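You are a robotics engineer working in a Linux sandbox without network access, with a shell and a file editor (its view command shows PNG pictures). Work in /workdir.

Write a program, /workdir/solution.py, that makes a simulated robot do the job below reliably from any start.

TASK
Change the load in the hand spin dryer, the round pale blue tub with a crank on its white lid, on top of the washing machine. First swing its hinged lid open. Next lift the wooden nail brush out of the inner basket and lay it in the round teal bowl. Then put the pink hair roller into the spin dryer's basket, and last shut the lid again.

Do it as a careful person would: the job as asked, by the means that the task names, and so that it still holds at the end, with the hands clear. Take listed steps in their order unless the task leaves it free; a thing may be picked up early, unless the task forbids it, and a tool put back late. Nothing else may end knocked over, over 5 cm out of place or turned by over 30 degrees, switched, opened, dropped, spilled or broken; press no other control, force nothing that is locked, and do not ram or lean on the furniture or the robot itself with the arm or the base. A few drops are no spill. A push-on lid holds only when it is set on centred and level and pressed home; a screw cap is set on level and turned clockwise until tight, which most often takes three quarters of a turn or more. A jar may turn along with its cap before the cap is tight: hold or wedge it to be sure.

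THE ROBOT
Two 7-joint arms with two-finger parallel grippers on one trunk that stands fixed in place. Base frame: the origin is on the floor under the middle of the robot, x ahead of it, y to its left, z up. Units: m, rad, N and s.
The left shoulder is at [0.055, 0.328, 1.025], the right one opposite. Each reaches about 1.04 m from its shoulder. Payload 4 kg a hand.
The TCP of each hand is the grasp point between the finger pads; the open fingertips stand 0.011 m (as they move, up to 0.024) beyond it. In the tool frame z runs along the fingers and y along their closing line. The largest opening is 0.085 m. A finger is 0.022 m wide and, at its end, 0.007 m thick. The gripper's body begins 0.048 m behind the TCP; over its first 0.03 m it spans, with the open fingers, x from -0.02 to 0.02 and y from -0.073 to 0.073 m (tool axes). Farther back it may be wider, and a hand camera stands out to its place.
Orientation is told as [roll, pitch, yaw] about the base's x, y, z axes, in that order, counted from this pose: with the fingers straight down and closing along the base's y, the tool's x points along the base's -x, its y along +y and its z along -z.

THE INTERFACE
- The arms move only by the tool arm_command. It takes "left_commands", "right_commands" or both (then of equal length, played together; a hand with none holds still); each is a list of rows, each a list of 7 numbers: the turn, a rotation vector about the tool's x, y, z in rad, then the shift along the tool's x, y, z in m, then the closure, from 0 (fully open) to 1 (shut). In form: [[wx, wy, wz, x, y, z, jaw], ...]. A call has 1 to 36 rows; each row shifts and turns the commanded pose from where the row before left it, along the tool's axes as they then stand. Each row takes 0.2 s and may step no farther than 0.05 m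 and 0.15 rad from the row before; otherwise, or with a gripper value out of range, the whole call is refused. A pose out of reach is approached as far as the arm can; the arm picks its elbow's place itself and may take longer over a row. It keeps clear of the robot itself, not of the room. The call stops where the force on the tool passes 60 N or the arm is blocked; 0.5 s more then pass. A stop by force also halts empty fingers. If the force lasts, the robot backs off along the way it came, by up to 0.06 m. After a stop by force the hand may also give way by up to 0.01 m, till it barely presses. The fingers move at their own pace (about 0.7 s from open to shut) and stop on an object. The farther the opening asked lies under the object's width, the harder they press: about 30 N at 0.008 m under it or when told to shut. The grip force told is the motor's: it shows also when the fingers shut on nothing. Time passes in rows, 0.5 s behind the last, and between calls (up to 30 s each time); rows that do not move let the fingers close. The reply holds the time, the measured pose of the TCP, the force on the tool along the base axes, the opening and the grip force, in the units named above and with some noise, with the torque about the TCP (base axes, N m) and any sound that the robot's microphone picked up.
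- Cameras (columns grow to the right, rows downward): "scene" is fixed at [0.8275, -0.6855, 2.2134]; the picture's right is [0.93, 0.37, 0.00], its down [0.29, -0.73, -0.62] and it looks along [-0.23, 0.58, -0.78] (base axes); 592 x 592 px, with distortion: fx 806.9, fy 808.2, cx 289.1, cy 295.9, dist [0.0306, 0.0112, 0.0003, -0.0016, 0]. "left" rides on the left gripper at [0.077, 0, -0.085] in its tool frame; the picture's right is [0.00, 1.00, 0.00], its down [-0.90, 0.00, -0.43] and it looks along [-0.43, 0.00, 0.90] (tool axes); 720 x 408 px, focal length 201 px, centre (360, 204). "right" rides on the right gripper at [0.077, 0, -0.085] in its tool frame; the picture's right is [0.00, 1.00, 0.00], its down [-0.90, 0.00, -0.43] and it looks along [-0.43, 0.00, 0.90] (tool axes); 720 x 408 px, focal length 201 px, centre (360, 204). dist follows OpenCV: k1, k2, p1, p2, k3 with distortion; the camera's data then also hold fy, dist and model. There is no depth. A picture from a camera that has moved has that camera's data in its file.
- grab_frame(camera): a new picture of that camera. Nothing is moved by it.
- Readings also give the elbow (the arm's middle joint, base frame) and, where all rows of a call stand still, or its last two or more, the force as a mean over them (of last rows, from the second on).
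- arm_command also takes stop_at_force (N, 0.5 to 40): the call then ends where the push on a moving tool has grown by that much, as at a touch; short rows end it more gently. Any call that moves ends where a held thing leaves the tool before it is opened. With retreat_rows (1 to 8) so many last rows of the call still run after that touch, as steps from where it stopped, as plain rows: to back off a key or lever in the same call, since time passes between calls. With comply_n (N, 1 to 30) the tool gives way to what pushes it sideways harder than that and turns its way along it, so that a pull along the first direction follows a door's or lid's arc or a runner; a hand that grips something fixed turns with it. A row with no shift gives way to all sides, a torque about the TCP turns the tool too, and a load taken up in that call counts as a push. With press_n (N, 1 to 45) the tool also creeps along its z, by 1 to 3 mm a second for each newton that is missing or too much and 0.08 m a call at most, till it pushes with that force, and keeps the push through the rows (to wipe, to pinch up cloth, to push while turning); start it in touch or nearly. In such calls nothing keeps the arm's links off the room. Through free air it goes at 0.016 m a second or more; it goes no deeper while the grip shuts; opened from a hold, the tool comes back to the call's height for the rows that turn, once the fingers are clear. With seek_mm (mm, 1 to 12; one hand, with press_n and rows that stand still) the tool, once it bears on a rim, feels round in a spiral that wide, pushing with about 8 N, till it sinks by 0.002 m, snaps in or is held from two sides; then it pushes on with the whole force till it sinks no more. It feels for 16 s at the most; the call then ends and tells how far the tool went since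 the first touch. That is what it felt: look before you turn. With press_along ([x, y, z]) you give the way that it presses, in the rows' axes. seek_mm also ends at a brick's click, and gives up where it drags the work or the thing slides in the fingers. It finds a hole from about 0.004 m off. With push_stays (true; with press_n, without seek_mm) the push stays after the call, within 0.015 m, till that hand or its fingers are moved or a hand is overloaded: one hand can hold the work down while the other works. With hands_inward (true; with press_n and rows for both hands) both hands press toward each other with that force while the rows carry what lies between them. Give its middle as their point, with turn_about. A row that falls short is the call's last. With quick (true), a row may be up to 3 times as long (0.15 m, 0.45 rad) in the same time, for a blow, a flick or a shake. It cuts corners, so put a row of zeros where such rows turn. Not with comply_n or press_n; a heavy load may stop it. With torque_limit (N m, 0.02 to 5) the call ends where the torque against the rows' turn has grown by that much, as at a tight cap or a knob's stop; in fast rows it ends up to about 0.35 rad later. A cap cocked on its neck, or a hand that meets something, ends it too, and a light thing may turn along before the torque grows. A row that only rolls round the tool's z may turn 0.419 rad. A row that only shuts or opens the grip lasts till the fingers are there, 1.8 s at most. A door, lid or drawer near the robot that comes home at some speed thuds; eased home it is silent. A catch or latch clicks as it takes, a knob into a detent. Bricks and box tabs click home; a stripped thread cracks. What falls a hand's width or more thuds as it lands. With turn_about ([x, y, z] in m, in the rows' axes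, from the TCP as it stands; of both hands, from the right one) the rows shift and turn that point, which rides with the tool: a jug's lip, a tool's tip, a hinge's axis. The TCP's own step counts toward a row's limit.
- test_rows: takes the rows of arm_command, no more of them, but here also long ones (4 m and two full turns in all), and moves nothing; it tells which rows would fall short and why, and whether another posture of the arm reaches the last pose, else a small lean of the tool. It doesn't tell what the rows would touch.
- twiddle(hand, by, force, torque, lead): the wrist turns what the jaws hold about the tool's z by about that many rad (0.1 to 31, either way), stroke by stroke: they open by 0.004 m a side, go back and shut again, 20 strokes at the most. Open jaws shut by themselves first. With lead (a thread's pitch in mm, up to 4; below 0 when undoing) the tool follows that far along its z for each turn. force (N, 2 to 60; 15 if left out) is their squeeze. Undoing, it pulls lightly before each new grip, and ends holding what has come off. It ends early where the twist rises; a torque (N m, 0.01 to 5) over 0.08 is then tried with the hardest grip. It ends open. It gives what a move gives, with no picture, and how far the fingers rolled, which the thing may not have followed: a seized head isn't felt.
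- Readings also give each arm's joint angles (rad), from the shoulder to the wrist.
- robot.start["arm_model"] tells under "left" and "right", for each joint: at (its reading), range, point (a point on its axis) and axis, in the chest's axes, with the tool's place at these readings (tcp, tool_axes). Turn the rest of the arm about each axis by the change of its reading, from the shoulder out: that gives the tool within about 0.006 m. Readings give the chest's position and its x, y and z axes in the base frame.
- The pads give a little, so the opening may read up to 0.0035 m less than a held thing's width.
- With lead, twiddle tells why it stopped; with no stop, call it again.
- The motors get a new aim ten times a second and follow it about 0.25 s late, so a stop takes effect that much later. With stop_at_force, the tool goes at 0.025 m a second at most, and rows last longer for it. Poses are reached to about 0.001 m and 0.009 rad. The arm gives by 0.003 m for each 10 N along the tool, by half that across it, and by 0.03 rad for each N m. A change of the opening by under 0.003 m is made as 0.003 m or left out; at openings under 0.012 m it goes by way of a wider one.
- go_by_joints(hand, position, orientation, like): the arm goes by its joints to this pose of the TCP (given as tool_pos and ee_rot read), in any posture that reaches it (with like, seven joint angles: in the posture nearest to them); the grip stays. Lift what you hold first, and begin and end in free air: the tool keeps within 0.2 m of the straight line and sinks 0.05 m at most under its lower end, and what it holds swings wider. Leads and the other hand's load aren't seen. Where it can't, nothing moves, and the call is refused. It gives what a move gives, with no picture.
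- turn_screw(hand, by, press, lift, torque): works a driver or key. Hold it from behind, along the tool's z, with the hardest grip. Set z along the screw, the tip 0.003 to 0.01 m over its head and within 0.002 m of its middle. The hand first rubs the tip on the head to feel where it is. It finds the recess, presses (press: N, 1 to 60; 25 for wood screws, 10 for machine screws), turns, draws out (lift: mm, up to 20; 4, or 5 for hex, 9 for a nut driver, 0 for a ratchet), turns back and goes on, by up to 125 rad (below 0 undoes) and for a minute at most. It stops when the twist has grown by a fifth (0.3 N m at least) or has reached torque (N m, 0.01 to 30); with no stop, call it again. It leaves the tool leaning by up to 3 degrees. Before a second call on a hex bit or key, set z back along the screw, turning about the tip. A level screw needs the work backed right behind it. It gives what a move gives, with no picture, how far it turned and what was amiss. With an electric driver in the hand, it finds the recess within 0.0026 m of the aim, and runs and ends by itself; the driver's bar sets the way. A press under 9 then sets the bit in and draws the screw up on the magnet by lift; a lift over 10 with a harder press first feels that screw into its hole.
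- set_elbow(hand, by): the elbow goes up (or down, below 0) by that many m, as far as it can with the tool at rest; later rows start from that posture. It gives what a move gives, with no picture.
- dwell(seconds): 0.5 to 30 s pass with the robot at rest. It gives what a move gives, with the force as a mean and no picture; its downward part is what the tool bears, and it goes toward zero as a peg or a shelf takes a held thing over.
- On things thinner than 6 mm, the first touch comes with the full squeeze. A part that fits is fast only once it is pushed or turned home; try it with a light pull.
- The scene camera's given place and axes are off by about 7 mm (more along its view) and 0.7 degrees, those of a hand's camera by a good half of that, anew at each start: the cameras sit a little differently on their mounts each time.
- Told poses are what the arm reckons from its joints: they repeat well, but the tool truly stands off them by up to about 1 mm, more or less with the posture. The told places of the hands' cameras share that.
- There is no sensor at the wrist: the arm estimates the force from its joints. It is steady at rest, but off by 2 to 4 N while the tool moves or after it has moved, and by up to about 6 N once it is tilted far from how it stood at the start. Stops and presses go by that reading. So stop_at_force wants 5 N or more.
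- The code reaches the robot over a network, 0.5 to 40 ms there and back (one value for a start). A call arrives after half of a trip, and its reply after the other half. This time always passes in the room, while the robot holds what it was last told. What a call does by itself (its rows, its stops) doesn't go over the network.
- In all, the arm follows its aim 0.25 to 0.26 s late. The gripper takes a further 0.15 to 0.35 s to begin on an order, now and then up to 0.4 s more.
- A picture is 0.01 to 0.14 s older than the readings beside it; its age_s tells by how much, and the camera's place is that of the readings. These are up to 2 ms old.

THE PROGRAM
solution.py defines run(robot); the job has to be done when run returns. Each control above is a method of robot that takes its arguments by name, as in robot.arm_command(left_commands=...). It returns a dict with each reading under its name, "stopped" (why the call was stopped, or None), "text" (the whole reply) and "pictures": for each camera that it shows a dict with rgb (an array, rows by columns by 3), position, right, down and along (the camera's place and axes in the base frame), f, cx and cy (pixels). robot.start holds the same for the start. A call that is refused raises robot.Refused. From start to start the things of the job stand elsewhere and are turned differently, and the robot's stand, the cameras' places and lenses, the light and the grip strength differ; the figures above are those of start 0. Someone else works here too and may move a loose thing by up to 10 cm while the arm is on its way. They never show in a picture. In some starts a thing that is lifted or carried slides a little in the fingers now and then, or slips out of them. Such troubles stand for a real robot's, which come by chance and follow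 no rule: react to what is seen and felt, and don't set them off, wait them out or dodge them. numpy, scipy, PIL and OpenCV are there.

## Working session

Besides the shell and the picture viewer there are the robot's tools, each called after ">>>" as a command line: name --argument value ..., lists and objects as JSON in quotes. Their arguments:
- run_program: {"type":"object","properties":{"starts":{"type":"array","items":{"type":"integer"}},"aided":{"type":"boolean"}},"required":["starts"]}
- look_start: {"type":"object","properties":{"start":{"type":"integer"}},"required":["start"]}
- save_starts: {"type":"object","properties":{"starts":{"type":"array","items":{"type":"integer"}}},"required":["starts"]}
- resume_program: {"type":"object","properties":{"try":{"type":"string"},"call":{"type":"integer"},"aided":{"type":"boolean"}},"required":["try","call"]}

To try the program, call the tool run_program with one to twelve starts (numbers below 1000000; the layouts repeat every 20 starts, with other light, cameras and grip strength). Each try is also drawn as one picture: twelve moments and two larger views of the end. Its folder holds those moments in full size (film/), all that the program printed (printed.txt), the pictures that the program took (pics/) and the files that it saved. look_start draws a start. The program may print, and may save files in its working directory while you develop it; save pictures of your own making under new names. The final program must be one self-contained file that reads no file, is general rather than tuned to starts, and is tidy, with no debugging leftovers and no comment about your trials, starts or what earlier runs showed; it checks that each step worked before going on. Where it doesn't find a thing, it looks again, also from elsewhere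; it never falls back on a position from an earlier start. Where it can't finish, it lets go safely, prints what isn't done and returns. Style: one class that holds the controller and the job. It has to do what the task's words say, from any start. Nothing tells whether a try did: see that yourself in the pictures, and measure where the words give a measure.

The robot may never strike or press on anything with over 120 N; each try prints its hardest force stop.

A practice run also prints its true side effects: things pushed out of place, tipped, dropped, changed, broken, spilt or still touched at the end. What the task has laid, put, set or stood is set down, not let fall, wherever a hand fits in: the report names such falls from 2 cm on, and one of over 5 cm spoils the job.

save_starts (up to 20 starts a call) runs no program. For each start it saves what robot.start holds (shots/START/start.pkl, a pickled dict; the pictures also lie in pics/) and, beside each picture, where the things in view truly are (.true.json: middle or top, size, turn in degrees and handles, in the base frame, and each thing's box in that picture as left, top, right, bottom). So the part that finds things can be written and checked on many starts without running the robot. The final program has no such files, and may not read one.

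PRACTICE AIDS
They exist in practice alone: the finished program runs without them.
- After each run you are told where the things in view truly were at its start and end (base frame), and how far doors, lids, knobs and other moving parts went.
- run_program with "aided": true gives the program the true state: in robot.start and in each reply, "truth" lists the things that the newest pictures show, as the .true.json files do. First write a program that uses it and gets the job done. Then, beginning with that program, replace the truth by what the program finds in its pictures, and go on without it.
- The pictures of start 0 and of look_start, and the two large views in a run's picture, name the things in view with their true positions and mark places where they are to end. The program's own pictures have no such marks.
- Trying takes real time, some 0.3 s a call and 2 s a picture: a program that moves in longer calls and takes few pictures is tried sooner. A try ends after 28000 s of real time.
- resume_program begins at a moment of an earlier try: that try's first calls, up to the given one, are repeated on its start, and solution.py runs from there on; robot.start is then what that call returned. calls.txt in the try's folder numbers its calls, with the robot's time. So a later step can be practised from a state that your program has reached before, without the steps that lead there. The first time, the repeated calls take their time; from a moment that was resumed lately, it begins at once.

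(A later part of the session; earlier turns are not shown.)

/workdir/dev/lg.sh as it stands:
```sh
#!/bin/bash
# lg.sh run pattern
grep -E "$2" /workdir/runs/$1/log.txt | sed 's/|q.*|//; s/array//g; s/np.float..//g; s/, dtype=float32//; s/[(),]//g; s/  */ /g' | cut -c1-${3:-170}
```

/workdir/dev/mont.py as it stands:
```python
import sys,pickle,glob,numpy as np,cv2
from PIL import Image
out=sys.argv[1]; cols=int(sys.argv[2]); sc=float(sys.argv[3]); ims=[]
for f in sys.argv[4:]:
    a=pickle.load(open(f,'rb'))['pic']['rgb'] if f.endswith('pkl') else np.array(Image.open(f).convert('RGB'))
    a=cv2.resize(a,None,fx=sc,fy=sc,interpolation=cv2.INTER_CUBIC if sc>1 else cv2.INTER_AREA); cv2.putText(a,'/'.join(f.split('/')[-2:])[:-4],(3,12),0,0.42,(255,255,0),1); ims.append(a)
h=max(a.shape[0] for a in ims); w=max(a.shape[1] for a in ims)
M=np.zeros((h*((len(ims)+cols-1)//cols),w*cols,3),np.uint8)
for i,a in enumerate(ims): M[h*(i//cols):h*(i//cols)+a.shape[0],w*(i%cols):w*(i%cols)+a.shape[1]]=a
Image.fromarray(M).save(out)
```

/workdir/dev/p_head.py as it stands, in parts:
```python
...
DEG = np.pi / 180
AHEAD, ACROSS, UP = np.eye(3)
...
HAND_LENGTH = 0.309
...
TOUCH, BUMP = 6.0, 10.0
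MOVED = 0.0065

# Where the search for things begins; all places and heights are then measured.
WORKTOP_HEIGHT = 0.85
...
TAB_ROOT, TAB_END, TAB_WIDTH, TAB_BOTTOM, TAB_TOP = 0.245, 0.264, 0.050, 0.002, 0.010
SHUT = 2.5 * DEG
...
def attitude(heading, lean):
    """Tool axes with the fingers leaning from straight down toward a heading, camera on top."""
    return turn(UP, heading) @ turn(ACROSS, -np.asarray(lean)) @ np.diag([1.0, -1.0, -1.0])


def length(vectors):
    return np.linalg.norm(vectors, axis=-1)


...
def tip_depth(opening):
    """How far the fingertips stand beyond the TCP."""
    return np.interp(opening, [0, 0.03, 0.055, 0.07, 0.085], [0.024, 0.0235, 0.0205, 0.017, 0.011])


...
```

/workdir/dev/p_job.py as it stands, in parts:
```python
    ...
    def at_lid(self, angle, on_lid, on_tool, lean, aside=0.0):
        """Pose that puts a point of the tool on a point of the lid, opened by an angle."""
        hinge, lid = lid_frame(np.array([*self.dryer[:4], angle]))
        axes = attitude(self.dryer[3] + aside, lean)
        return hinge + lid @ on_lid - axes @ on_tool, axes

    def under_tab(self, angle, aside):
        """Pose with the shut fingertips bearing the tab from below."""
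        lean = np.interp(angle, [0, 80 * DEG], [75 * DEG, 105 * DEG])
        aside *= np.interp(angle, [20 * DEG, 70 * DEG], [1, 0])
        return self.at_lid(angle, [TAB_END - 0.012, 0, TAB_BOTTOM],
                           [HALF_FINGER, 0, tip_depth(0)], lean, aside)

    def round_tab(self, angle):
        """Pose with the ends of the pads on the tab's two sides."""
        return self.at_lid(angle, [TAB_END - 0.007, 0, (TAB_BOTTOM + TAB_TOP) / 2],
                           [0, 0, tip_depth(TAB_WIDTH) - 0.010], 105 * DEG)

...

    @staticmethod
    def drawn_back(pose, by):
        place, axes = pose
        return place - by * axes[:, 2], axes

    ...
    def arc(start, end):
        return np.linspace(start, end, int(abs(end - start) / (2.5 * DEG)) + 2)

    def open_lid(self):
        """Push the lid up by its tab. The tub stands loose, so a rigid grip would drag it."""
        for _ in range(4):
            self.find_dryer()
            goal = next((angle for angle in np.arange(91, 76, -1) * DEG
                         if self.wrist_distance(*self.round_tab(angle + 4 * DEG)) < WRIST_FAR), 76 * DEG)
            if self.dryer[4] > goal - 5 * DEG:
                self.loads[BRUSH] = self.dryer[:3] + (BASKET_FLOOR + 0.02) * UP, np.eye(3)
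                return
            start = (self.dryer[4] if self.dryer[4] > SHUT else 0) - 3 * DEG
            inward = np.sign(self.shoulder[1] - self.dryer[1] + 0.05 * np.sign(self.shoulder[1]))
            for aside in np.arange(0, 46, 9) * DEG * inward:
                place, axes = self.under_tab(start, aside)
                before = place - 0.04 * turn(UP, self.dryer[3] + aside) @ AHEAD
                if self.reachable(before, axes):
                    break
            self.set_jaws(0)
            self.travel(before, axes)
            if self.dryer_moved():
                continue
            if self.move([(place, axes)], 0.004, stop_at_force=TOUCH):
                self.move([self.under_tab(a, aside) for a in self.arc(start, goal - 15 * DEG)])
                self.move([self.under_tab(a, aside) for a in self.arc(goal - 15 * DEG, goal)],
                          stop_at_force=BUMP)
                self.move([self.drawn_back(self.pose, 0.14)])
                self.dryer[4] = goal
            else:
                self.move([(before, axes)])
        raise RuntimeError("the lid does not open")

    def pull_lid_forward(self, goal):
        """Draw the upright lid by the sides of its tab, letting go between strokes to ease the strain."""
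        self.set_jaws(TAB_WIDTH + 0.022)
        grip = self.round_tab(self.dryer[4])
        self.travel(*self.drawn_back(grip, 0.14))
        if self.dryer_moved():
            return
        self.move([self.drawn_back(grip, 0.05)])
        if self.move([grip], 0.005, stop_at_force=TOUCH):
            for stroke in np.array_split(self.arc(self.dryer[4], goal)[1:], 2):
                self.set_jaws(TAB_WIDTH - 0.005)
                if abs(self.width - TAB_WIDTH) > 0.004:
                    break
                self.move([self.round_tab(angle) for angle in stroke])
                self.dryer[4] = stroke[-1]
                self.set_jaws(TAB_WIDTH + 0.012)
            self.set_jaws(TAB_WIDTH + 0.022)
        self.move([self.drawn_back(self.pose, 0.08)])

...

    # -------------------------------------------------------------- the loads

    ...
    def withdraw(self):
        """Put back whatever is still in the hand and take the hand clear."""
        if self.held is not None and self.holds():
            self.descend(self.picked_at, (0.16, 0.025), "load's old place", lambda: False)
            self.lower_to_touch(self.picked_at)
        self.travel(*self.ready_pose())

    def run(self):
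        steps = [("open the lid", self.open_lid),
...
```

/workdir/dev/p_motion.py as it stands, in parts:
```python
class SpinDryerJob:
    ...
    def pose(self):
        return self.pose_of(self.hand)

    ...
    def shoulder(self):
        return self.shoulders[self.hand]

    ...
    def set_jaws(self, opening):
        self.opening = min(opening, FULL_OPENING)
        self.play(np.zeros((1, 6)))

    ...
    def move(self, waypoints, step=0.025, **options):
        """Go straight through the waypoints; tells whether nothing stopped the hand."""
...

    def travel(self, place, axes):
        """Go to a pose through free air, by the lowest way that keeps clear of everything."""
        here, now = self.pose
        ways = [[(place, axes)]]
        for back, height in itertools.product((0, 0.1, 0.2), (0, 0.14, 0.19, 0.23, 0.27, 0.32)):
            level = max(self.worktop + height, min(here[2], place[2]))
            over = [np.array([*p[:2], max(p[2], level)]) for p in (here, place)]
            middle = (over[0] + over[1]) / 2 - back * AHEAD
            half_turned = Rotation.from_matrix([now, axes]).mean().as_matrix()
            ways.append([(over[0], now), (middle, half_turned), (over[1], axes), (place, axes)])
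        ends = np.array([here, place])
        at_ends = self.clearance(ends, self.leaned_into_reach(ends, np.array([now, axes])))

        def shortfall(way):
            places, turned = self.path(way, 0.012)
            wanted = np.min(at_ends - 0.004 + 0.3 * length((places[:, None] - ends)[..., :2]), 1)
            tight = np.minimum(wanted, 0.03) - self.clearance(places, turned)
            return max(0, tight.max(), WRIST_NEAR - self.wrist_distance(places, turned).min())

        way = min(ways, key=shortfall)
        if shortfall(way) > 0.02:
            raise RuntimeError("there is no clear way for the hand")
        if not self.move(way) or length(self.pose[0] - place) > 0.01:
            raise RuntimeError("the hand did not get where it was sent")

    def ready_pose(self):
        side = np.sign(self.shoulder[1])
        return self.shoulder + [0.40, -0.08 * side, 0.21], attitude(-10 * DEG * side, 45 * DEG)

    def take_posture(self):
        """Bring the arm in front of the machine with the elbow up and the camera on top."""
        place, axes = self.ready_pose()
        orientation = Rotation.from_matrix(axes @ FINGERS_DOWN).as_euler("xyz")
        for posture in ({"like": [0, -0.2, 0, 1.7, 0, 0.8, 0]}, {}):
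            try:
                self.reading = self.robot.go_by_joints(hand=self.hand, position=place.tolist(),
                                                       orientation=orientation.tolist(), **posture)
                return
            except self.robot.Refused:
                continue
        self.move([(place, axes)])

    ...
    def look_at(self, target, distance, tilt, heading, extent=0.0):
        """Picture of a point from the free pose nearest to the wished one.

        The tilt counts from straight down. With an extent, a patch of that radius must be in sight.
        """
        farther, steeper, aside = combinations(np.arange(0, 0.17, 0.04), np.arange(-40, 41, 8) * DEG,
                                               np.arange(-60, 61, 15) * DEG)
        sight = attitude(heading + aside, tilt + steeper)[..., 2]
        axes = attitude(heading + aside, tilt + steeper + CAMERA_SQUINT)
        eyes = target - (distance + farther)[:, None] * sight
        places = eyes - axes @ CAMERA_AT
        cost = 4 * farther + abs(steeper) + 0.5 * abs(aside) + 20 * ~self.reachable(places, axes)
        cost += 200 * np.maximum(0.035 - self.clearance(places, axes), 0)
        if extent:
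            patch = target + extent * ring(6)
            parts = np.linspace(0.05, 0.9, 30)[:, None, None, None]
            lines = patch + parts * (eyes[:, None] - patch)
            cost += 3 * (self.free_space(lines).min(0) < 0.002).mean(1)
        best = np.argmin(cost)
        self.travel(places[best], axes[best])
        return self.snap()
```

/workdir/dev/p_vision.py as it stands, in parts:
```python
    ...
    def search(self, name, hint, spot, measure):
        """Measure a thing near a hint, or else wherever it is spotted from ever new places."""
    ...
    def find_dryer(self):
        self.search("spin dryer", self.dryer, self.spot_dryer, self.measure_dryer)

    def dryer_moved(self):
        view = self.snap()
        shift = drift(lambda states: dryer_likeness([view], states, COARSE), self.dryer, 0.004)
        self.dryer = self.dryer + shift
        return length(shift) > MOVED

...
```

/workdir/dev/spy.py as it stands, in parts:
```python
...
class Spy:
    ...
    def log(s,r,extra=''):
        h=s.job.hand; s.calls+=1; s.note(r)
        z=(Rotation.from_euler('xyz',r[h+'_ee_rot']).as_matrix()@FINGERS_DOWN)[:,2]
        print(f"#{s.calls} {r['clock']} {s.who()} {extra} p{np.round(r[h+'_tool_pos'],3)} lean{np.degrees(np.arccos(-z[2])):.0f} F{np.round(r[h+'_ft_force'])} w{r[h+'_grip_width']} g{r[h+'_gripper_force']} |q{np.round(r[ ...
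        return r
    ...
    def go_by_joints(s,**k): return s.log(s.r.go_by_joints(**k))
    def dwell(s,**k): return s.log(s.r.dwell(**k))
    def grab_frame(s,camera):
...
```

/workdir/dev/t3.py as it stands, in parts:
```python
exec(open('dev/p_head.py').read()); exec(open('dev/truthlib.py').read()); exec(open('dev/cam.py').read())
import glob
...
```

```bash
cd /workdir && grep -E '^#(12[5-9]|13[0-6]|16[4-9]) ' runs/011_start2/log.txt | sed 's/ N\[.*B\[[^]]*\]//; s/  */ /g' | cut -c1-420; grep -E '^#38 ' runs/011_start2/log.txt | sed 's/.*STOP//'; for s in 0 1 2 3 4 5 6 7 8 9; do dev/lg.sh 008_start$s 'pull_lid_forward n' 300 | sed 's/.*F\[/F[/; s/ [NRB]\[.*//; s/w0.* D/D/' | tr '\n' '|'; echo; done
```

```text
#125 204.5 shut_lid/find_dryer/look_at/travel n11 p[ 0.736 -0.001 1.206] lean95 F[-0. -2. -2.] w0.0851 g0.0 |q[-1.7 -1.2 -1.5 1.5 -2.6 -0. 1.3] e[0.12 0.07 1.15]| D[ 0.79 -0.007 0.846] 94.1 
#127 206.7 shut_lid/find_dryer/look_at/travel n7 p[0.684 0.005 1.111] lean61 F[-1. -2. -3.] w0.0851 g0.0 |q[-1.9 -0.6 -2.4 1.4 -2.5 -0.5 1.9] e[ 0.14 -0.08 1.36]| D[ 0.79 -0.007 0.846] 94.1 
#129 208.9 shut_lid/pull_lid_forward/set_jaws n1 p[0.684 0.005 1.111] lean61 F[-1. -1. -3.] w0.0724 g0.0 |q[-1.9 -0.6 -2.4 1.4 -2.5 -0.5 1.9] e[ 0.14 -0.08 1.36]| D[ 0.79 -0.007 0.846] 94.1 
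#130 211.8 shut_lid/pull_lid_forward/travel n8 p[ 0.798 -0.009 1.239] lean105 F[-1. -2. -2.] w0.0724 g0.1 |q[-1.9 -1.4 -1.3 1.3 -2.6 0. 1.1] e[0.2 0.06 1.08]| D[ 0.79 -0.007 0.846] 94.1 
#132 213.5 shut_lid/pull_lid_forward n4 p[ 0.884 -0.016 1.263] lean105 F[-0. 0. -3.] w0.0724 g0.1 |q[-2.2 -1.3 -1.5 1. -2.5 -0.1 1.1] e[0.28 0.02 1.12]| D[ 0.79 -0.007 0.846] 94.1 
#133 216.8 shut_lid/pull_lid_forward n10 p[ 0.932 -0.023 1.274] lean105 F[ 2. -1. 0.] w0.0724 g0.0 |q[-2.3 -1.3 -1.6 0.7 -2.6 -0.2 1.3] e[ 0.33 -0.03 1.14]| D[ 0.79 -0.007 0.846] 94.1 
#134 218.1 shut_lid/pull_lid_forward/set_jaws n1 p[ 0.932 -0.023 1.274] lean105 F[ 1. -1. -1.] w0.0497 g18.3 |q[-2.3 -1.3 -1.6 0.7 -2.6 -0.2 1.3] e[ 0.33 -0.03 1.14]| D[ 0.79 -0.007 0.846] 94.1 
#135 220.6 shut_lid/pull_lid_forward n10 p[ 0.825 -0.011 1.268] lean105 F[ 2. -1. -0.] w0.0497 g18.2 |q[-2. -1.3 -1.4 1.2 -2.5 -0. 1.1] e[0.22 0.05 1.11]| D[ 0.776 -0.005 0.846] 73.0 
#136 221.8 shut_lid/pull_lid_forward/set_jaws n1 p[ 0.825 -0.011 1.267] lean105 F[ 0. 0. -2.] w0.0625 g0.1 |q[-2. -1.3 -1.4 1.2 -2.5 -0. 1.1] e[0.22 0.05 1.11]| D[ 0.776 -0.005 0.846] 72.9 
#164 260.6 shut_lid/find_dryer/look_at/travel n4 p[0.7 0.003 1.162] lean40 F[ 0. -1. -2.] w0.0851 g0.1 |q[-2.4 -0.7 -2.8 0.8 -3. -1.1 2.5] e[ 0.23 -0.13 1.35]| D[ 0.776 -0.005 0.846] -0.0 
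#166 263.5 shut_lid/find_dryer/look_at/travel n8 p[0.598 0.013 1.078] lean67 F[-0. -2. -0.] w0.0851 g0.0 |q[-1.6 -0.8 -2. 1.7 -2.4 -0.3 1.5] e[ 0.04 -0.04 1.33]| D[ 0.776 -0.005 0.846] -0.0 
#167 266.9 withdraw/travel n14 p[ 0.463 -0.247 1.234] lean45 F[ 1. -3. -0.] w0.0851 g0.1 |q[-1.3 0.6 -2.4 1.8 -2.1 -1.3 2.2] e[ 0.1 -0.56 1.38]| D[ 0.776 -0.005 0.846] -0.0 
 stopped in row 5 (right hand): the held thing left the tool; the commanded pose is now the measured one
F[ 1. -0. 3.] D[0.744 0.341 0.851] 93.7|F[ 2. -0. 2.] D[0.744 0.341 0.851] 93.7|F[-0. 1. 7.] D[0.745 0.341 0.851] 72.4|F[-2. -2. 5.] D[0.745 0.341 0.851] 49.3|F[0. 0. 3.] D[0.745 0.341 0.851] 49.3|
F[ 1. -1. -1.] D[0.763 0.208 0.85 ] 93.7|F[-0. -1. 0.] D[0.763 0.208 0.85 ] 93.7|F[ 0. -1. 2.] D[0.764 0.208 0.85 ] 71.6|F[ 1. -4. 1.] D[0.763 0.209 0.85 ] 49.1|F[ 2. -1. 1.] D[0.763 0.209 0.85 ] 49.0|
F[-0. 0. -2.] D[ 0.79 -0.007 0.846] 93.7|F[-1. -2. -2.] D[ 0.79 -0.007 0.846] 93.7|F[ 4. 2. -1.] D[ 0.79 -0.007 0.846] 71.7|F[-1. 1. 2.] D[ 0.79 -0.007 0.846] 48.9|F[-0. -2. -2.] D[ 0.79 -0.007 0.846] 48.7|
F[-2. 4. -3.] D[0.781 0.193 0.847] 93.8|F[-3. 0. -3.] D[0.781 0.193 0.847] 93.8|F[-0. 0. 2.] D[0.781 0.192 0.847] 71.9|F[-1. -1. -3.] D[0.781 0.193 0.847] 49.6|F[-0. 2. -3.] D[0.781 0.193 0.847] 49.5|
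F[-0. -5. 2.] D[0.802 0.248 0.855] 93.5|F[ 0. -4. 1.] D[0.802 0.248 0.855] 93.5|F[ 1. -4. 2.] D[0.802 0.247 0.855] 71.6|F[-1. -6. 3.] D[0.802 0.248 0.855] 48.7|F[ 1. -5. -0.] D[0.802 0.248 0.855] 48.5|
F[-1. 1. 0.] D[0.774 0.244 0.851] 93.6|F[-2. 2. 2.] D[0.774 0.244 0.851] 93.6|F[-1. 0. 3.] D[0.774 0.244 0.851] 72.2|F[-3. -2. 5.] D[0.775 0.244 0.851] 49.4|F[-1. 1. 2.] D[0.775 0.244 0.851] 49.3|
F[-1. -3. 0.] D[0.793 0.167 0.849] 93.6|F[-1. -3. 1.] D[0.793 0.167 0.849] 93.6|F[-0. -5. 3.] D[0.793 0.167 0.849] 71.5|F[-1. -6. 4.] D[0.793 0.167 0.849] 49.1|F[-0. -2. 0.] D[0.793 0.167 0.849] 49.0|
F[-1. 1. 0.] D[0.739 0.292 0.85 ] 93.4|F[ 1. -0. 1.] D[0.739 0.292 0.85 ] 93.4|F[3. 2. 5.] D[0.739 0.292 0.85 ] 71.7|F[4. 1. 3.] D[0.74 0.292 0.85 ] 49.4|F[ 0. 1. -1.] D[0.74 0.292 0.85 ] 49.3|
F[-0. 1. 1.] D[0.903 0.217 0.848] 93.7|F[0. 2. 2.] D[0.903 0.217 0.848] 93.7|F[2. 1. 6.] D[0.903 0.217 0.848] 71.7|F[ 1. -2. 0.] D[0.902 0.217 0.848] 49.5|F[1. 3. 0.] D[0.902 0.217 0.848] 49.5|
F[-2. 0. -0.] D[0.807 0.175 0.845] 93.6|F[-2. 0. -0.] D[0.807 0.175 0.845] 93.6|F[-2. -1. 1.] D[0.807 0.175 0.845] 71.6|F[-3. -1. 0.] D[0.807 0.176 0.845] 49.2|F[-2. -0. -0.] D[0.807 0.176 0.845] 49.1|
```

```bash
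cd /workdir && grep -E '^#' runs/011_start2/log.txt | grep -E 'travel|posture|calib|open_lid n' | sed -E 's/^(#[0-9]+) [0-9.]+ ([a-z_]+)[^ ]* .*(p\[.*lean[0-9]+).*\|(q.*)\|.*/\1 \2 \3 \4/; s/  */ /g' | awk 'NR<14 || NR%3==0'; python - <<'E'
import pickle
s=pickle.load(open('/workdir/runs/011_start2/start.pk','rb'))
print(s['arm_model']['right']['range'], s['arm_model']['left']['range'])
E
tail -3 runs/011_start2/calls.txt | cut -c1-300
```

```text
#1 take_posture p[ 0.465 -0.248 1.235] lean45 q[ 0.1 -0.3 -0.1 1.8 -0. 0.9 0. ] e[-0.06 -0.35 1.43]
#3 calibrate_camera p[ 0.486 -0.238 1.239] lean56 q[ 0.5 -0.3 0.5 1.9 -0.5 0.7 0.9] e[-0.04 -0.4 1.43]
#5 calibrate_camera p[ 0.484 -0.257 1.238] lean56 q[-0.7 -0.4 -0.8 1.8 0.2 0.7 -0.6] e[-0.07 -0.23 1.41]
#7 open_lid p[ 0.719 -0.007 1.167] lean41 q[-2.3 -0.7 -2.3 0.8 -0.3 1.1 -0.3] e[ 0.22 -0.1 1.34]
#9 open_lid p[ 0.58 -0.008 1.058] lean75 q[-1.5 -1.6 -1.1 2. -1.9 0.7 0.5] e[0. 0.09 1.02]
#12 open_lid p[0.598 0.016 1.006] lean75 q[-1.5 -1.7 -1.2 1.8 -1.6 0.6 -0. ] e[0.01 0.08 0.98]
#14 open_lid p[0.637 0.012 1.005] lean75 q[-1.6 -1.6 -1.2 1.7 -1.6 0.6 0. ] e[0.05 0.09 0.99]
#15 open_lid p[ 0.835 -0.012 1.25 ] lean103 q[-2.1 -1.5 -1. 1.2 -1.6 0.3 -0.2] e[0.26 0.04 1.03]
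#16 open_lid p[ 0.9 -0.019 1.257] lean105 q[-2.3 -1.6 -0.9 0.9 -1.4 0.3 -0.6] e[ 0.33 -0. 1.02]
#17 open_lid p[ 0.765 -0.003 1.22 ] lean105 q[-1.9 -1.6 -1. 1.4 -1.8 0.3 0.1] e[0.19 0.07 0.99]
#19 open_lid p[0.727 0.001 1.205] lean95 q[-1.8 -1.6 -1.1 1.5 -1.7 0.4 0.1] e[0.15 0.08 1.03]
#21 open_lid p[0.684 0.006 1.112] lean61 q[-1.8 -1.3 -1.2 1.4 -1.4 1. 0. ] e[0.13 0.07 1.13]
#23 find_bowl p[ 0.526 -0.264 1.04 ] lean25 q[-2. -0.8 -1.3 1.8 -1.1 1.3 1. ] e[ 0.18 -0.06 1.32]
#28 find_load p[ 0.725 -0.095 1.071] lean51 q[-2.5 -0.8 -1.9 1.3 -1.7 1.4 1.6] e[ 0.31 -0.13 1.3 ]
#45 find_load p[ 0.771 -0.03 1.057] lean34 q[-2.4 -1. -1.7 0.9 -1.3 1.3 0.5] e[ 0.31 -0.07 1.24]
#61 find_bowl p[ 0.531 -0.266 1.035] lean26 q[-2. -0.8 -1.3 1.8 -1.1 1.3 1. ] e[ 0.18 -0.06 1.33]
#69 pick_up p[ 0.811 -0.007 0.991] lean27 q[-2.6 -1.2 -1.6 0.3 -1.3 1.4 -0.3] e[ 0.39 -0.11 1.17]
#93 find_load p[ 0.536 -0.266 0.987] lean26 q[-2.1 -0.8 -1.4 1.9 -1.2 1.2 1.1] e[ 0.2 -0.05 1.31]
#100 find_load p[ 0.528 -0.054 0.957] lean51 q[-2.3 -0.7 -2. 2. -1.7 1.4 2.2] e[ 0.23 -0.1 1.33]
#121 find_load p[ 0.785 -0.01 1.024] lean25 q[-2.5 -1.1 -1.8 0.4 -1.3 1.5 0.3] e[ 0.37 -0.1 1.21]
#127 shut_lid p[0.684 0.005 1.111] lean61 q[-1.9 -0.6 -2.4 1.4 -2.5 -0.5 1.9] e[ 0.14 -0.08 1.36]
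#145 shut_lid p[0.682 0.006 1.115] lean60 q[-2. -0.6 -2.4 1.4 -2.5 -0.5 1.8] e[ 0.14 -0.1 1.36]
#166 shut_lid p[0.598 0.013 1.078] lean67 q[-1.6 -0.8 -2. 1.7 -2.4 -0.3 1.5] e[ 0.04 -0.04 1.33]
[[-3.05433, 3.05433], [-2.19911, 2.19911], [-3.05433, 3.05433], [0.03491, 2.53073], [-3.05433, 3.05433], [-2.04204, 2.04204], [-3.05433, 3.05433]] [[-3.05433, 3.05433], [-2.19911, 2.19911], [-3.05433, 3.05433], [0.03491, 2.53073], [-3.05433, 3.05433], [-2.04204, 2.04204], [-3.05433, 3.05433]]
165 260.6 s grab_frame
166 263.5 s arm_command
167 266.9 s arm_command
```

```bash
cd /workdir && python - <<'E'
s=open('dev/p_job.py').read()
a=s.index('    def round_tab'); b=s.index('    @staticmethod\n    def drawn_back')
s=s[:a]+'''    def round_tab(self, angle, lean):
        """Pose with the ends of the pads on the tab's two sides."""
        return self.at_lid(angle, [TAB_END - 0.007, 0, (TAB_BOTTOM + TAB_TOP) / 2],
                           [0, 0, tip_depth(TAB_WIDTH) - 0.009], lean)

'''+s[b:]
s=s.replace("self.round_tab(angle + 4 * DEG))","self.round_tab(angle + 4 * DEG, UPWARD))").replace("[75 * DEG, 105 * DEG]","[75 * DEG, UPWARD]")
a=s.index('    def pull_lid_forward'); b=s.index('    # -------------------------------------------------------------- the loads')
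s=s[:a]+'''    def stroke_lid(self, goal, lean):
        """Pinch the tab, swing the lid down to an angle and let go; tells whether it was held."""
        self.set_jaws(TAB_WIDTH - 0.005)
        held = abs(self.width - TAB_WIDTH) < 0.004
        if held:
            # Bearing down a little keeps the loose tub from being lifted and drawn along.
            offset = self.pose[0] - self.round_tab(self.dryer[4], lean)[0] - 0.0015 * UP

            def poses(angles):
                return [(place + offset, axes) for place, axes in (self.round_tab(a, lean) for a in angles)]

            held = self.move(poses(self.arc(self.dryer[4], max(goal, min(self.dryer[4], 6 * DEG)))))
            if held and goal == 0:
                self.move(poses([-2 * DEG]), 0.002, stop_at_force=TOUCH)
            self.dryer[4] = goal
        self.set_jaws(TAB_WIDTH + 0.022)
        return held

    def shut_lid(self):
        """Bring the lid down by its tab, taking a new hold now and then to ease the strain."""
        for _ in range(8):
            self.find_dryer()
            angle = self.dryer[4]
            if angle < SHUT:
                return
            # The lid stays put only while it is well open, so its last stretch is a single stroke.
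            lean, goals = (UPWARD, np.linspace(angle, 48 * DEG, 3)[1:]) if angle > 60 * DEG else (60 * DEG, [0])
            grip = self.round_tab(angle, lean)
            self.set_jaws(TAB_WIDTH + 0.022)
            self.travel(*self.drawn_back(grip, 0.14 if angle > 60 * DEG else 0.06))
            if self.dryer_moved():
                continue
            self.move([self.drawn_back(grip, 0.05)])
            for goal in goals:
                if not (self.move([self.round_tab(self.dryer[4], lean)], 0.005, stop_at_force=TOUCH)
                        and self.stroke_lid(goal, lean)):
                    break
            self.move([self.drawn_back(self.pose, 0.07)])
        raise RuntimeError("the lid does not shut")

'''+s[b:]
s=s.replace("        self.travel(*self.ready_pose())\n\n    def run","        self.travel(*self.waiting_pose(0.42))\n\n    def run")
open('dev/p_job.py','w').write(s)

s=open('dev/p_head.py').read()
s=s.replace("MOVED = 0.0065\n","MOVED = 0.0065\nUPWARD = 105 * DEG\n")
open('dev/p_head.py','w').write(s)
s=open('dev/p_vision.py').read()
s=s.replace("self.ready_pose()","self.waiting_pose(0.42)")
open('dev/p_vision.py','w').write(s)

s=open('dev/p_motion.py').read()
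a=s.index('    def ready_pose'); b=s.index('        orientation = Rot')
s=s[:a]+'''    def raise_elbow(self):
        """Bring the elbow back up if it has swung out to a side."""
        place, axes = self.pose
        sideways = np.cross(UP, place - HAND_LENGTH * axes[:, 2] - self.shoulder)
        if abs((self.reading[self.hand + "_elbow"] - self.shoulder) @ sideways) > 0.12 * length(sideways):
            self.reading = self.robot.set_elbow(hand=self.hand, by=0.3)

    def waiting_pose(self, ahead):
        side = np.sign(self.shoulder[1])
        return self.shoulder + [ahead, -0.1 * side, 0.2], attitude(-10 * DEG * side, 35 * DEG)

    def take_posture(self):
        """Bring the hand over the machine, camera on top, with the elbow up and ahead of the shoulder."""
        place, axes = self.waiting_pose(0.58)
'''+s[b:]
s=s.replace("[0, -0.2, 0, 1.7, 0, 0.8, 0]","[0, 0.25, 0, 1.2, 0, 1.1, 0]")
s=s.replace('''        here, now = self.pose
        ways''','''        self.raise_elbow()
        here, now = self.pose
        ways''')
s=s.replace("def travel(self, place, axes):","def travel(self, place, axes, within=0.01):").replace("length(self.pose[0] - place) > 0.01:","length(self.pose[0] - place) > within:")
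s=s.replace("self.travel(places[best], axes[best])","self.travel(places[best], axes[best], within=0.1)")
open('dev/p_motion.py','w').write(s)
s=open('dev/spy.py').read()
s=s.replace("    def dwell(","    def set_elbow(s,**k): return s.log(s.r.set_elbow(**k))\n    def dwell(")
open('dev/spy.py','w').write(s)
E
cat > dev/rep.py <<'E'
import sys,re,glob,numpy as np
num=lambda t:np.array([float(x) for x in re.findall(r'-?\d+\.?\d*(?:e-?\d+)?',t)])
np.set_printoptions(precision=3,suppress=True,linewidth=200)
for d in sorted(glob.glob(f'/workdir/runs/{sys.argv[1]}*'),key=lambda d:int(d.split('start')[1].split('_')[0])):
    L=open(d+'/log.txt').read().splitlines(); C=[l for l in L if l.startswith('#')]
    e=np.array([num(re.search(r' e\[(.*?)\]',l)[1]) for l in C]); q=np.array([num(re.search(r'\|q\[(.*?)\]',l)[1]) for l in C])
    F=np.array([num(re.search(r' F\[(.*?)\]',l)[1]) for l in C])
    D=np.array([num(m[1]) for l in C if (m:=re.search(r' D\[(.*?)\]',l))])
    B=np.array([num(m[1]) for l in C if (m:=re.search(r' B\[(.*?)\]',l))])
    def err(n): 
        a=[abs(num(re.search(r"'err', array\((.*?)\)",l)[1])) for l in L if l.startswith('  = '+n) and "'err'" in l]
        return ' '.join('%.1f'%x for x in np.max(a,0)) if a else '-'
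    gaps=[round(num(l.split("'gap'")[1])[0]*1e3) for l in L if "'gap'" in l]
    print(d.split('/')[-1],f"t{C[-1].split()[1]} ez{e[:,2].min():.2f} q2>{q[:-1,1].min():.1f} elb{sum('raise_elbow' in l for l in C)} F{np.linalg.norm(F,axis=1).max():.0f}",
      f"D{np.linalg.norm(D-D[0],axis=1).max()*1e3:.0f} B{np.linalg.norm(B-B[0],axis=1).max()*1e3:.0f}" if len(D) else '',f"| {err('find_dryer')} | {err('find_bowl')} | {err('find_load')} | gaps{gaps}")
    for l in C:
        if 'heard=' in l and 'heard=None' not in l or ('STOP' in l and not re.search('lower_to_touch|stroke_lid n',l)):
            print('     ',re.sub(r'\|q.*\|','',l).split(' p[')[0],re.sub(r'.*(STOP.{0,75}|heard=.*).*',r'\1',l), 'LEFT' if 'left the tool' in l else '')
E
dev/build.sh
```

```text
1198 ../solution.py
```

>>> run_program --starts '[2,20,27,25]' --aided true

```text
start 2: the program ran to its end; ended at 374 s after 256 calls; force stops 0; side effects: hair roller s3 on the floor; picture: runs/012_start2/film.png
truly, at the start (base frame, m): hand spin dryer lid middle [0.787, -0.006, 1.024], turned to -0.0 degrees (shut 0.0, open 100.0); mixing bowl middle [0.564, -0.262, 0.876], turned -7.0 degrees; hair roller middle [0.557, 0.012, 0.878], turned -3.0 degrees; washing machine start button middle [0.502, -0.267, 0.756], slid to -0.0 (shut 0.0, open 0.002); laundry capsule middle [0.673, -0.295, 0.86], turned -97.0 degrees; tumble dryer water tank middle [0.535, -0.459, 0.764], slid to 0.0 (shut 0.0, open 0.2); face cloth middle [0.629, -0.518, 0.851], its own corners [[0.561, -0.623, 0.849], [0.566, -0.623, 0.855], [0.593, -0.404, 0.854], [0.589, -0.404, 0.849]], 53% lying open; laundry capsule middle [0.68, -0.235, 0.86], turned -97.0 degrees; laundry capsule tub middle [0.699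, -0.268, 0.871], turned -97.0 degrees; washing machine power button middle [0.514, -0.163, 0.756], slid to -0.0 (shut 0.0, open 0.002); laundry capsule middle [0.719, -0.3, 0.86], turned -97.0 degrees
truly, at the end (base frame, m): hand spin dryer lid middle [0.925, -0.022, 1.146], turned to 93.9 degrees (shut 0.0, open 100.0); nail brush middle [0.564, -0.262, 0.87], turned 8.0 degrees; mixing bowl middle [0.564, -0.262, 0.876], turned -7.0 degrees; hair roller middle [0.242, 0.046, 0.01], turned 38.0 degrees; spin dryer basket top [0.79, -0.006, 0.888], turned -97.0 degrees; laundry capsule middle [0.68, -0.235, 0.86], turned -97.0 degrees; laundry capsule middle [0.673, -0.295, 0.86], turned -97.0 degrees; laundry capsule tub middle [0.699, -0.268, 0.871], turned -97.0 degrees; laundry capsule middle [0.726, -0.241, 0.86], turned -97.0 degrees; laundry capsule middle [0.719, -0.3, 0.86], turned -97.0 degrees
truly, parts that move: hand spin dryer lid turns from 0 (shut) to 100 (open) degrees: -0 at the start, -0 to 93.9 on the way, 93.9 at the end; washing machine start button slides from 0 (shut) to 2 (open) mm: -0 at the start, -0 to -0 on the way, -0 at the end; tumble dryer water tank slides from 0 (shut) to 200 (open) mm: 0 at the start, 0 to 0 on the way, 0 at the end; washing machine power button slides from 0 (shut) to 2 (open) mm: -0 at the start, -0 to -0 on the way, -0 at the end; spin dryer crank turns from 0 (shut) to 360 (open) degrees: 0 at the start, 0 to 0 on the way, 0 at the end; washing machine program dial turns from 0 (shut) to 315 (open) degrees: -0 at the start, -0 to -0 on the way, -0 at the end; washing machine soap drawer slides from 0 (shut) to 200 (open) mm: 0 at the start, 0 to 0 on the way, 0 at the end; spin dryer basket turns from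 0 (shut) to 360 (open) degrees: -0 at the start, -0 to -0 on the way, -0 at the end
Trying again: the nail brush slipped out of the fingers.
Trying again: the hand did not get where it was sent.
Trying again: the hair roller is nowhere to be seen.
Trying again: the hair roller is nowhere to be seen.
Trying again: the hair roller is nowhere to be seen.
Trying again: the hair roller is nowhere to be seen.
Trying again: the hair roller is nowhere to be seen.
Trying again: the hair roller is nowhere to be seen.
Trying again: the hair roller is nowhere to be seen.
Trying again: the hair roller is nowhere to be seen.
Trying again: the hair roller is nowhere to be seen.
Giving up: the hair roller could not be brought to its place. Not done: put the hair roller into the basket, shut the lid.

start 20: the program ran to its end; ended at 265 s after 156 calls; force stops 0; side effects: none; picture: runs/012_start20/film.png
truly, at the start (base frame, m): hand spin dryer lid middle [0.742, 0.341, 1.024], turned to -0.0 degrees (shut 0.0, open 100.0); mixing bowl middle [0.564, 0.051, 0.876], turned 3.0 degrees; hair roller middle [0.563, 0.305, 0.878], turned 104.0 degrees; spin dryer crank middle [0.708, 0.339, 1.048], turned to 0.0 degrees (shut 0.0, open 360.0); face cloth middle [0.68, -0.362, 0.851], its own corners [[0.631, -0.476, 0.849], [0.635, -0.475, 0.855], [0.626, -0.256, 0.854], [0.621, -0.256, 0.849]], 53% lying open; washing machine soap drawer middle [0.573, 0.309, 0.765], slid to 0.0 (shut 0.0, open 0.2); tumble dryer program dial middle [0.504, -0.507, 0.772], turned to -0.0 degrees (shut 0.0, open 315.0); tumble dryer water tank middle [0.577, -0.319, 0.764], slid to 0.0 (shut 0.0, open 0.2); washing machine program dial middle [0.491, 0.123, 0.772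], turned to -0.0 degrees (shut 0.0, open 315.0); hand spin dryer middle [0.743, 0.341, 0.931], turned -87.0 degrees
truly, at the end (base frame, m): hand spin dryer lid middle [0.74, 0.342, 1.024], turned to -0.0 degrees (shut 0.0, open 100.0); nail brush middle [0.56, 0.047, 0.865], turned -32.0 degrees; mixing bowl middle [0.564, 0.051, 0.876], turned 3.0 degrees; spin dryer crank middle [0.705, 0.34, 1.048], turned to -0.0 degrees (shut 0.0, open 360.0); face cloth middle [0.68, -0.362, 0.851], its own corners [[0.631, -0.476, 0.849], [0.635, -0.475, 0.855], [0.626, -0.256, 0.854], [0.621, -0.256, 0.849]], 53% lying open; tumble dryer program dial middle [0.504, -0.507, 0.772], turned to -0.0 degrees (shut 0.0, open 315.0); tumble dryer water tank middle [0.577, -0.319, 0.764], slid to 0.0 (shut 0.0, open 0.2); hand spin dryer middle [0.74, 0.342, 0.931], turned -87.0 degrees; laundry capsule middle [0.674, 0.097, 0.86], turned -87.0 degrees
truly, parts that move: hand spin dryer lid turns from 0 (shut) to 100 (open) degrees: -0 at the start, -0 to 94.1 on the way, -0 at the end; spin dryer crank turns from 0 (shut) to 360 (open) degrees: 0 at the start, 0 to 0 on the way, -0 at the end; washing machine soap drawer slides from 0 (shut) to 200 (open) mm: 0 at the start, 0 to 0 on the way, 0 at the end; tumble dryer program dial turns from 0 (shut) to 315 (open) degrees: -0 at the start, -0 to -0 on the way, -0 at the end; tumble dryer water tank slides from 0 (shut) to 200 (open) mm: 0 at the start, 0 to 0 on the way, 0 at the end; washing machine program dial turns from 0 (shut) to 315 (open) degrees: -0 at the start, -0 to -0 on the way, -0 at the end; spin dryer basket turns from 0 (shut) to 360 (open) degrees: -0 at the start, -0 to -0 on the way, -0 at the end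; spin dryer basket turns from 0 (shut) to 360 (open) degrees: -0 at the start, -0.6 to 3.5 on the way, -0.6 at the end
Trying again: the nail brush has moved.
Trying again: the hand does not fit round the nail brush.

start 27: the program ran to its end; ended at 246 s after 134 calls; force stops 0; side effects: none; picture: runs/012_start27/film.png
truly, at the start (base frame, m): hand spin dryer lid middle [0.737, 0.292, 1.026], turned to -0.0 degrees (shut 0.0, open 100.0); mixing bowl middle [0.56, 0.002, 0.878], turned 3.0 degrees; hair roller middle [0.555, -0.105, 0.88], turned 75.0 degrees; spin dryer crank middle [0.703, 0.29, 1.05], turned to 0.0 degrees (shut 0.0, open 360.0); face cloth middle [0.676, -0.397, 0.853], its own corners [[0.626, -0.511, 0.851], [0.63, -0.51, 0.857], [0.621, -0.29, 0.856], [0.616, -0.291, 0.851]], 53% lying open; tumble dryer water tank middle [0.572, -0.354, 0.766], slid to 0.0 (shut 0.0, open 0.2); washing machine soap drawer middle [0.567, 0.274, 0.767], slid to 0.0 (shut 0.0, open 0.2); tumble dryer program dial middle [0.499, -0.541, 0.774], turned to -0.0 degrees (shut 0.0, open 315.0); hand spin dryer middle [0.738, 0.292, 0.933], turned -87.0 degrees; washing machine program dial middle [0.486, 0.089, 0.774], turned to -0.0 degrees (shut 0.0, open 315.0)
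truly, at the end (base frame, m): hand spin dryer lid middle [0.734, 0.294, 1.026], turned to -0.0 degrees (shut 0.0, open 100.0); nail brush middle [0.558, 0.002, 0.867], turned -33.0 degrees; mixing bowl middle [0.56, 0.002, 0.878], turned 3.0 degrees; spin dryer crank middle [0.699, 0.293, 1.05], turned to 0.0 degrees (shut 0.0, open 360.0); hand spin dryer middle [0.734, 0.294, 0.933], turned -87.0 degrees; face cloth middle [0.676, -0.397, 0.853], its own corners [[0.626, -0.511, 0.851], [0.63, -0.51, 0.857], [0.621, -0.29, 0.856], [0.616, -0.291, 0.851]], 53% lying open; tumble dryer water tank middle [0.572, -0.354, 0.766], slid to 0.0 (shut 0.0, open 0.2); tumble dryer program dial middle [0.499, -0.541, 0.774], turned to -0.0 degrees (shut 0.0, open 315.0); laundry capsule middle [0.67, 0.048, 0.862], turned -87.0 degrees
truly, parts that move: hand spin dryer lid turns from 0 (shut) to 100 (open) degrees: -0 at the start, -0 to 94 on the way, -0 at the end; spin dryer crank turns from 0 (shut) to 360 (open) degrees: 0 at the start, 0 to 0 on the way, 0 at the end; tumble dryer water tank slides from 0 (shut) to 200 (open) mm: 0 at the start, 0 to 0 on the way, 0 at the end; washing machine soap drawer slides from 0 (shut) to 200 (open) mm: 0 at the start, 0 to 0 on the way, 0 at the end; tumble dryer program dial turns from 0 (shut) to 315 (open) degrees: -0 at the start, -0 to -0 on the way, -0 at the end; washing machine program dial turns from 0 (shut) to 315 (open) degrees: -0 at the start, -0 to -0 on the way, -0 at the end; spin dryer basket turns from 0 (shut) to 360 (open) degrees: -0 at the start, -0.6 to -0 on the way, -0.6 at the end; spin dryer basket turns from 0 (shut) to 360 (open) degrees: -0 at the start, -0.4 to -0 on the way, -0.4 at the end

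start 25: the program ran to its end; ended at 219 s after 129 calls; force stops 0; side effects: none; picture: runs/012_start25/film.png
truly, at the start (base frame, m): hand spin dryer lid middle [0.772, 0.244, 1.032], turned to -0.0 degrees (shut 0.0, open 100.0); mixing bowl middle [0.574, -0.033, 0.884], turned -1.0 degrees; hair roller middle [0.645, 0.08, 0.886], turned -62.0 degrees; spin dryer crank middle [0.737, 0.244, 1.057], turned to 0.0 degrees (shut 0.0, open 360.0); face cloth middle [0.662, -0.419, 0.86], its own corners [[0.604, -0.53, 0.857], [0.608, -0.529, 0.864], [0.614, -0.309, 0.863], [0.61, -0.31, 0.857]], 53% lying open; tumble dryer water tank middle [0.561, -0.369, 0.773], slid to 0.0 (shut 0.0, open 0.2); tumble dryer program dial middle [0.476, -0.551, 0.781], turned to -0.0 degrees (shut 0.0, open 315.0); washing machine soap drawer middle [0.601, 0.257, 0.774], slid to 0.0 (shut 0.0, open 0.2)
truly, at the end (base frame, m): hand spin dryer lid middle [0.768, 0.246, 1.032], turned to -0.0 degrees (shut 0.0, open 100.0); nail brush middle [0.572, -0.032, 0.874], turned -36.0 degrees; mixing bowl middle [0.574, -0.033, 0.884], turned -1.0 degrees; spin dryer crank middle [0.733, 0.247, 1.057], turned to -0.0 degrees (shut 0.0, open 360.0); face cloth middle [0.662, -0.419, 0.86], its own corners [[0.604, -0.53, 0.857], [0.608, -0.529, 0.864], [0.614, -0.309, 0.863], [0.61, -0.31, 0.857]], 53% lying open; tumble dryer water tank middle [0.561, -0.369, 0.773], slid to 0.0 (shut 0.0, open 0.2); hand spin dryer middle [0.768, 0.246, 0.939], turned -91.0 degrees; tumble dryer program dial middle [0.476, -0.551, 0.781], turned to -0.0 degrees (shut 0.0, open 315.0)
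truly, parts that move: hand spin dryer lid turns from 0 (shut) to 100 (open) degrees: -0 at the start, -0 to 94 on the way, -0 at the end; spin dryer crank turns from 0 (shut) to 360 (open) degrees: 0 at the start, 0 to 0 on the way, -0 at the end; tumble dryer water tank slides from 0 (shut) to 200 (open) mm: 0 at the start, 0 to 0 on the way, 0 at the end; tumble dryer program dial turns from 0 (shut) to 315 (open) degrees: -0 at the start, -0 to -0 on the way, -0 at the end; washing machine soap drawer slides from 0 (shut) to 200 (open) mm: 0 at the start, 0 to 0 on the way, 0 at the end; washing machine program dial turns from 0 (shut) to 315 (open) degrees: -0 at the start, -0 to -0 on the way, -0 at the end; spin dryer basket turns from 0 (shut) to 360 (open) degrees: -0 at the start, -0 to -0 on the way, -0 at the end; spin dryer basket turns from 0 (shut) to 360 (open) degrees: -0 at the start, -0 to 0.2 on the way, 0.2 at the end
```

```bash
cd /workdir && python dev/rep.py 012
```

```text
012_start2 t374.0 ez1.17 q2>-0.4 elb4 F5 D1 B0 | 0.7 0.9 0.5 0.4 0.4 | 0.5 1.2 0.2 | 5.4 4.1 7.3 | gaps[12, 3, 33]
      #39 69.0 pick_up/rise/shift n14 STOP stopped in row 8 (right hand): the held thing left the tool; the commanded LEFT
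      #95 155.8 set_down/descend/travel n19 heard=thud, thud LEFT
012_start20 t264.9 ez1.21 q2>-0.7 elb8 F7 D2 B0 | 3.3 1.9 1.4 0.7 1.2 | 0.6 0.9 0.7 | 3.7 1.8 2.4 | gaps[14, -1, 16]
012_start25 t219.4 ez1.19 q2>0.1 elb5 F5 D4 B0 | 1.2 2.5 2.4 0.6 0.5 | 0.6 0.2 0.5 | 2.7 1.3 1.2 | gaps[15, 14]
012_start27 t245.8 ez0.95 q2>-1.7 elb10 F9 D4 B0 | 2.3 3.9 2.5 0.9 0.3 | 1.1 1.1 0.7 | 2.8 1.3 2.3 | gaps[14, 13]
```

```bash
cd /workdir && dev/lg.sh 012_start2 '^#(3[6-9]|9[0-6]) |plan_grasp' 330 | sed 's/ D\[[^]]*\]//; s/ B\[[^]]*\]//'; echo; dev/lg.sh 012_start20 'pick_up|plan_grasp|= find_load|Trying' 300 | sed 's/ R\[.*//' | head -22; python dev/mont.py dev/m.png 2 0.9 $(ls runs/012_start2/s*load_moved.pkl | tail -1) $(ls runs/012_start20/s*load_moved.pkl | tail -4 | head -1)
```

```text
 = plan_grasp [ 0.0279 -0.0031 0.0115] [ 0.47 -0.05 -0.88] 0.064 'gap' [0.0123]
#36 65.2 pick_up/descend n8 p[ 0.82 -0.008 0.923] lean28 F[-0. -1. -1.] w0.0641 g0.0 93.9 N[0.79 -0.006 0.902] R[0.557 0.012 0.878] 
#38 66.7 pick_up/set_jaws n1 p[ 0.819 -0.008 0.923] lean28 F[-0. -2. -1.] w0.038 g23.4 93.9 N[0.79 -0.004 0.902]t1 R[0.557 0.012 0.878] 
#39 69.0 pick_up/rise/shift n14 p[ 0.819 -0.008 1.011] lean31 F[-0. -1. 1.] w0.018 g0.1 93.9 N[0.815 -0.026 0.907]t77 R[0.557 0.012 0.878] STOP stopped in row 8 right hand: the held thing left the tool; the commanded pose is now the measured one
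 = plan_grasp [ 0.0107 -0.0026 0.0115] [ 0.46 -0.11 -0.88] 0.052 'gap' [0.0033]
 = plan_grasp [-0.0028 -0.0019 0.0233] [ 0.35 0.24 -0.91] 0.055999999999999994 'gap' [0.0327]
#91 149.5 pick_up/descend n8 p[0.554 0.01 0.901] lean25 F[-2. -2. 0.] w0.0563 g0.1 93.9 N[0.564 -0.262 0.87]t90 R[0.557 0.012 0.878] 
#93 150.8 pick_up/set_jaws n1 p[0.554 0.01 0.901] lean25 F[-2. -2. 0.] w0.0317 g23.3 93.9 N[0.564 -0.262 0.87]t90 R[0.557 0.013 0.878] 
#94 152.5 pick_up/rise/shift n6 p[0.554 0.01 0.972] lean25 F[-1. -0. -2.] w0.0317 g22.9 93.9 N[0.564 -0.262 0.87]t90 R[0.557 0.012 0.948] 
#95 155.8 set_down/descend/travel n19 p[0.694 0.007 1.116] lean25 F[-2. -2. 2.] w0.0184 g0.0 93.9 N[0.564 -0.262 0.87]t90 R[0.296 0.185 0.04]t126 STOP stopped in row 13 right hand: the held thing left the tool; the commanded pose is now the measured one heard=thud thud
#96 156.9 let_go/set_jaws n1 p[0.694 0.007 1.116] lean25 F[-2. -2. 2.] w0.0324 g0.1 93.9 N[0.564 -0.262 0.87]t90 R[0.242 0.046 0.01]t90 

 = find_load 'nail brush' 'err' [1.2 0.4 1.2] [-1. -0.05 0. ] [1. 0.05 0. ]
 = plan_grasp [0.0058 0.0003 0.0127] [ 0.21 0.01 -0.98] 0.064 'gap' [0.0145]
#32 67.8 pick_up/set_jaws n1 p[0.652 0.284 1.072] lean51 F[-2. 1. 2.] w0.0645 g0.2 D[0.744 0.341 0.846] 94.0 N[0.745 0.341 0.902]
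#33 71.0 pick_up/descend/travel n13 p[0.752 0.341 0.994] lean12 F[-0. 1. 2.] w0.0645 g0.2 D[0.744 0.341 0.846] 94.0 N[0.745 0.341 0.902]
 ~ drift pick_up/descend/load_moved [0. 0.] [0.93 0.93]
#35 73.1 pick_up/descend n7 p[0.752 0.342 0.962] lean12 F[-1. -0. 2.] w0.0645 g0.1 D[0.744 0.341 0.846] 94.0 N[0.753 0.397 0.902]
 ~ drift pick_up/descend/load_moved [ 5. 52.5] [0. 0.4]
Trying again: the nail brush has moved.
 = find_load 'nail brush' 'err' [3.7 1.7 1.2] [ 1. 0.09 -0. ] [1. 0.05 0. ]
Trying again: the hand does not fit round the nail brush.
 = find_load 'nail brush' 'err' [ 3.4 -1.2 1.3] [ 0.99 0.12 -0. ] [1. 0.05 0. ]
 = plan_grasp [-0.0035 -0.0061 0.011 ] [ 0.27 0.47 -0.84] 0.052 'gap' [-0.0013]
#57 104.5 pick_up/set_jaws n1 p[0.658 0.278 1.088] lean59 F[-2. 2. -1.] w0.0521 g0.1 D[0.744 0.341 0.846] 94.0 N[0.753 0.397 0.902]
#58 106.9 pick_up/descend/travel n8 p[0.752 0.39 0.991] lean33 F[-1. 1. 2.] w0.0521 g0.0 D[0.744 0.341 0.846] 94.0 N[0.753 0.397 0.902]
 ~ drift pick_up/descend/load_moved [-2.5 0. ] [0.62 0.71]
#60 108.8 pick_up/descend n6 p[0.753 0.39 0.963] lean33 F[-2. 3. 2.] w0.0521 g0.0 D[0.744 0.341 0.846] 94.0 N[0.753 0.397 0.902]
 ~ drift pick_up/descend/load_moved [0. 0.] [0.53 0.53]
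#62 111.3 pick_up/descend n9 p[0.753 0.389 0.921] lean33 F[-1. 3. 3.] w0.0524 g0.1 D[0.744 0.341 0.846] 94.0 N[0.752 0.395 0.902]
 ~ drift pick_up/descend/load_moved [0. 0.] [0.19 0.19]
#64 112.6 pick_up/set_jaws n1 p[0.753 0.389 0.923] lean33 F[-2. 2. 3.] w0.0412 g41.2 D[0.744 0.341 0.846] 94.0 N[0.75 0.393 0.902]
#65 115.9 pick_up/rise/shift n14 p[0.752 0.39 1.08 ] lean33 F[-1. 0. -1.] w0.0412 g40.8 D[0.744 0.341 0.846] 94.0 N[0.749 0.394 1.06]
 = find_load 'nail brush' 'err' [ 3.2 -1.8 2.4] [-0.85 0.53 0. ] [ 0.85 -0.53 0. ]
```

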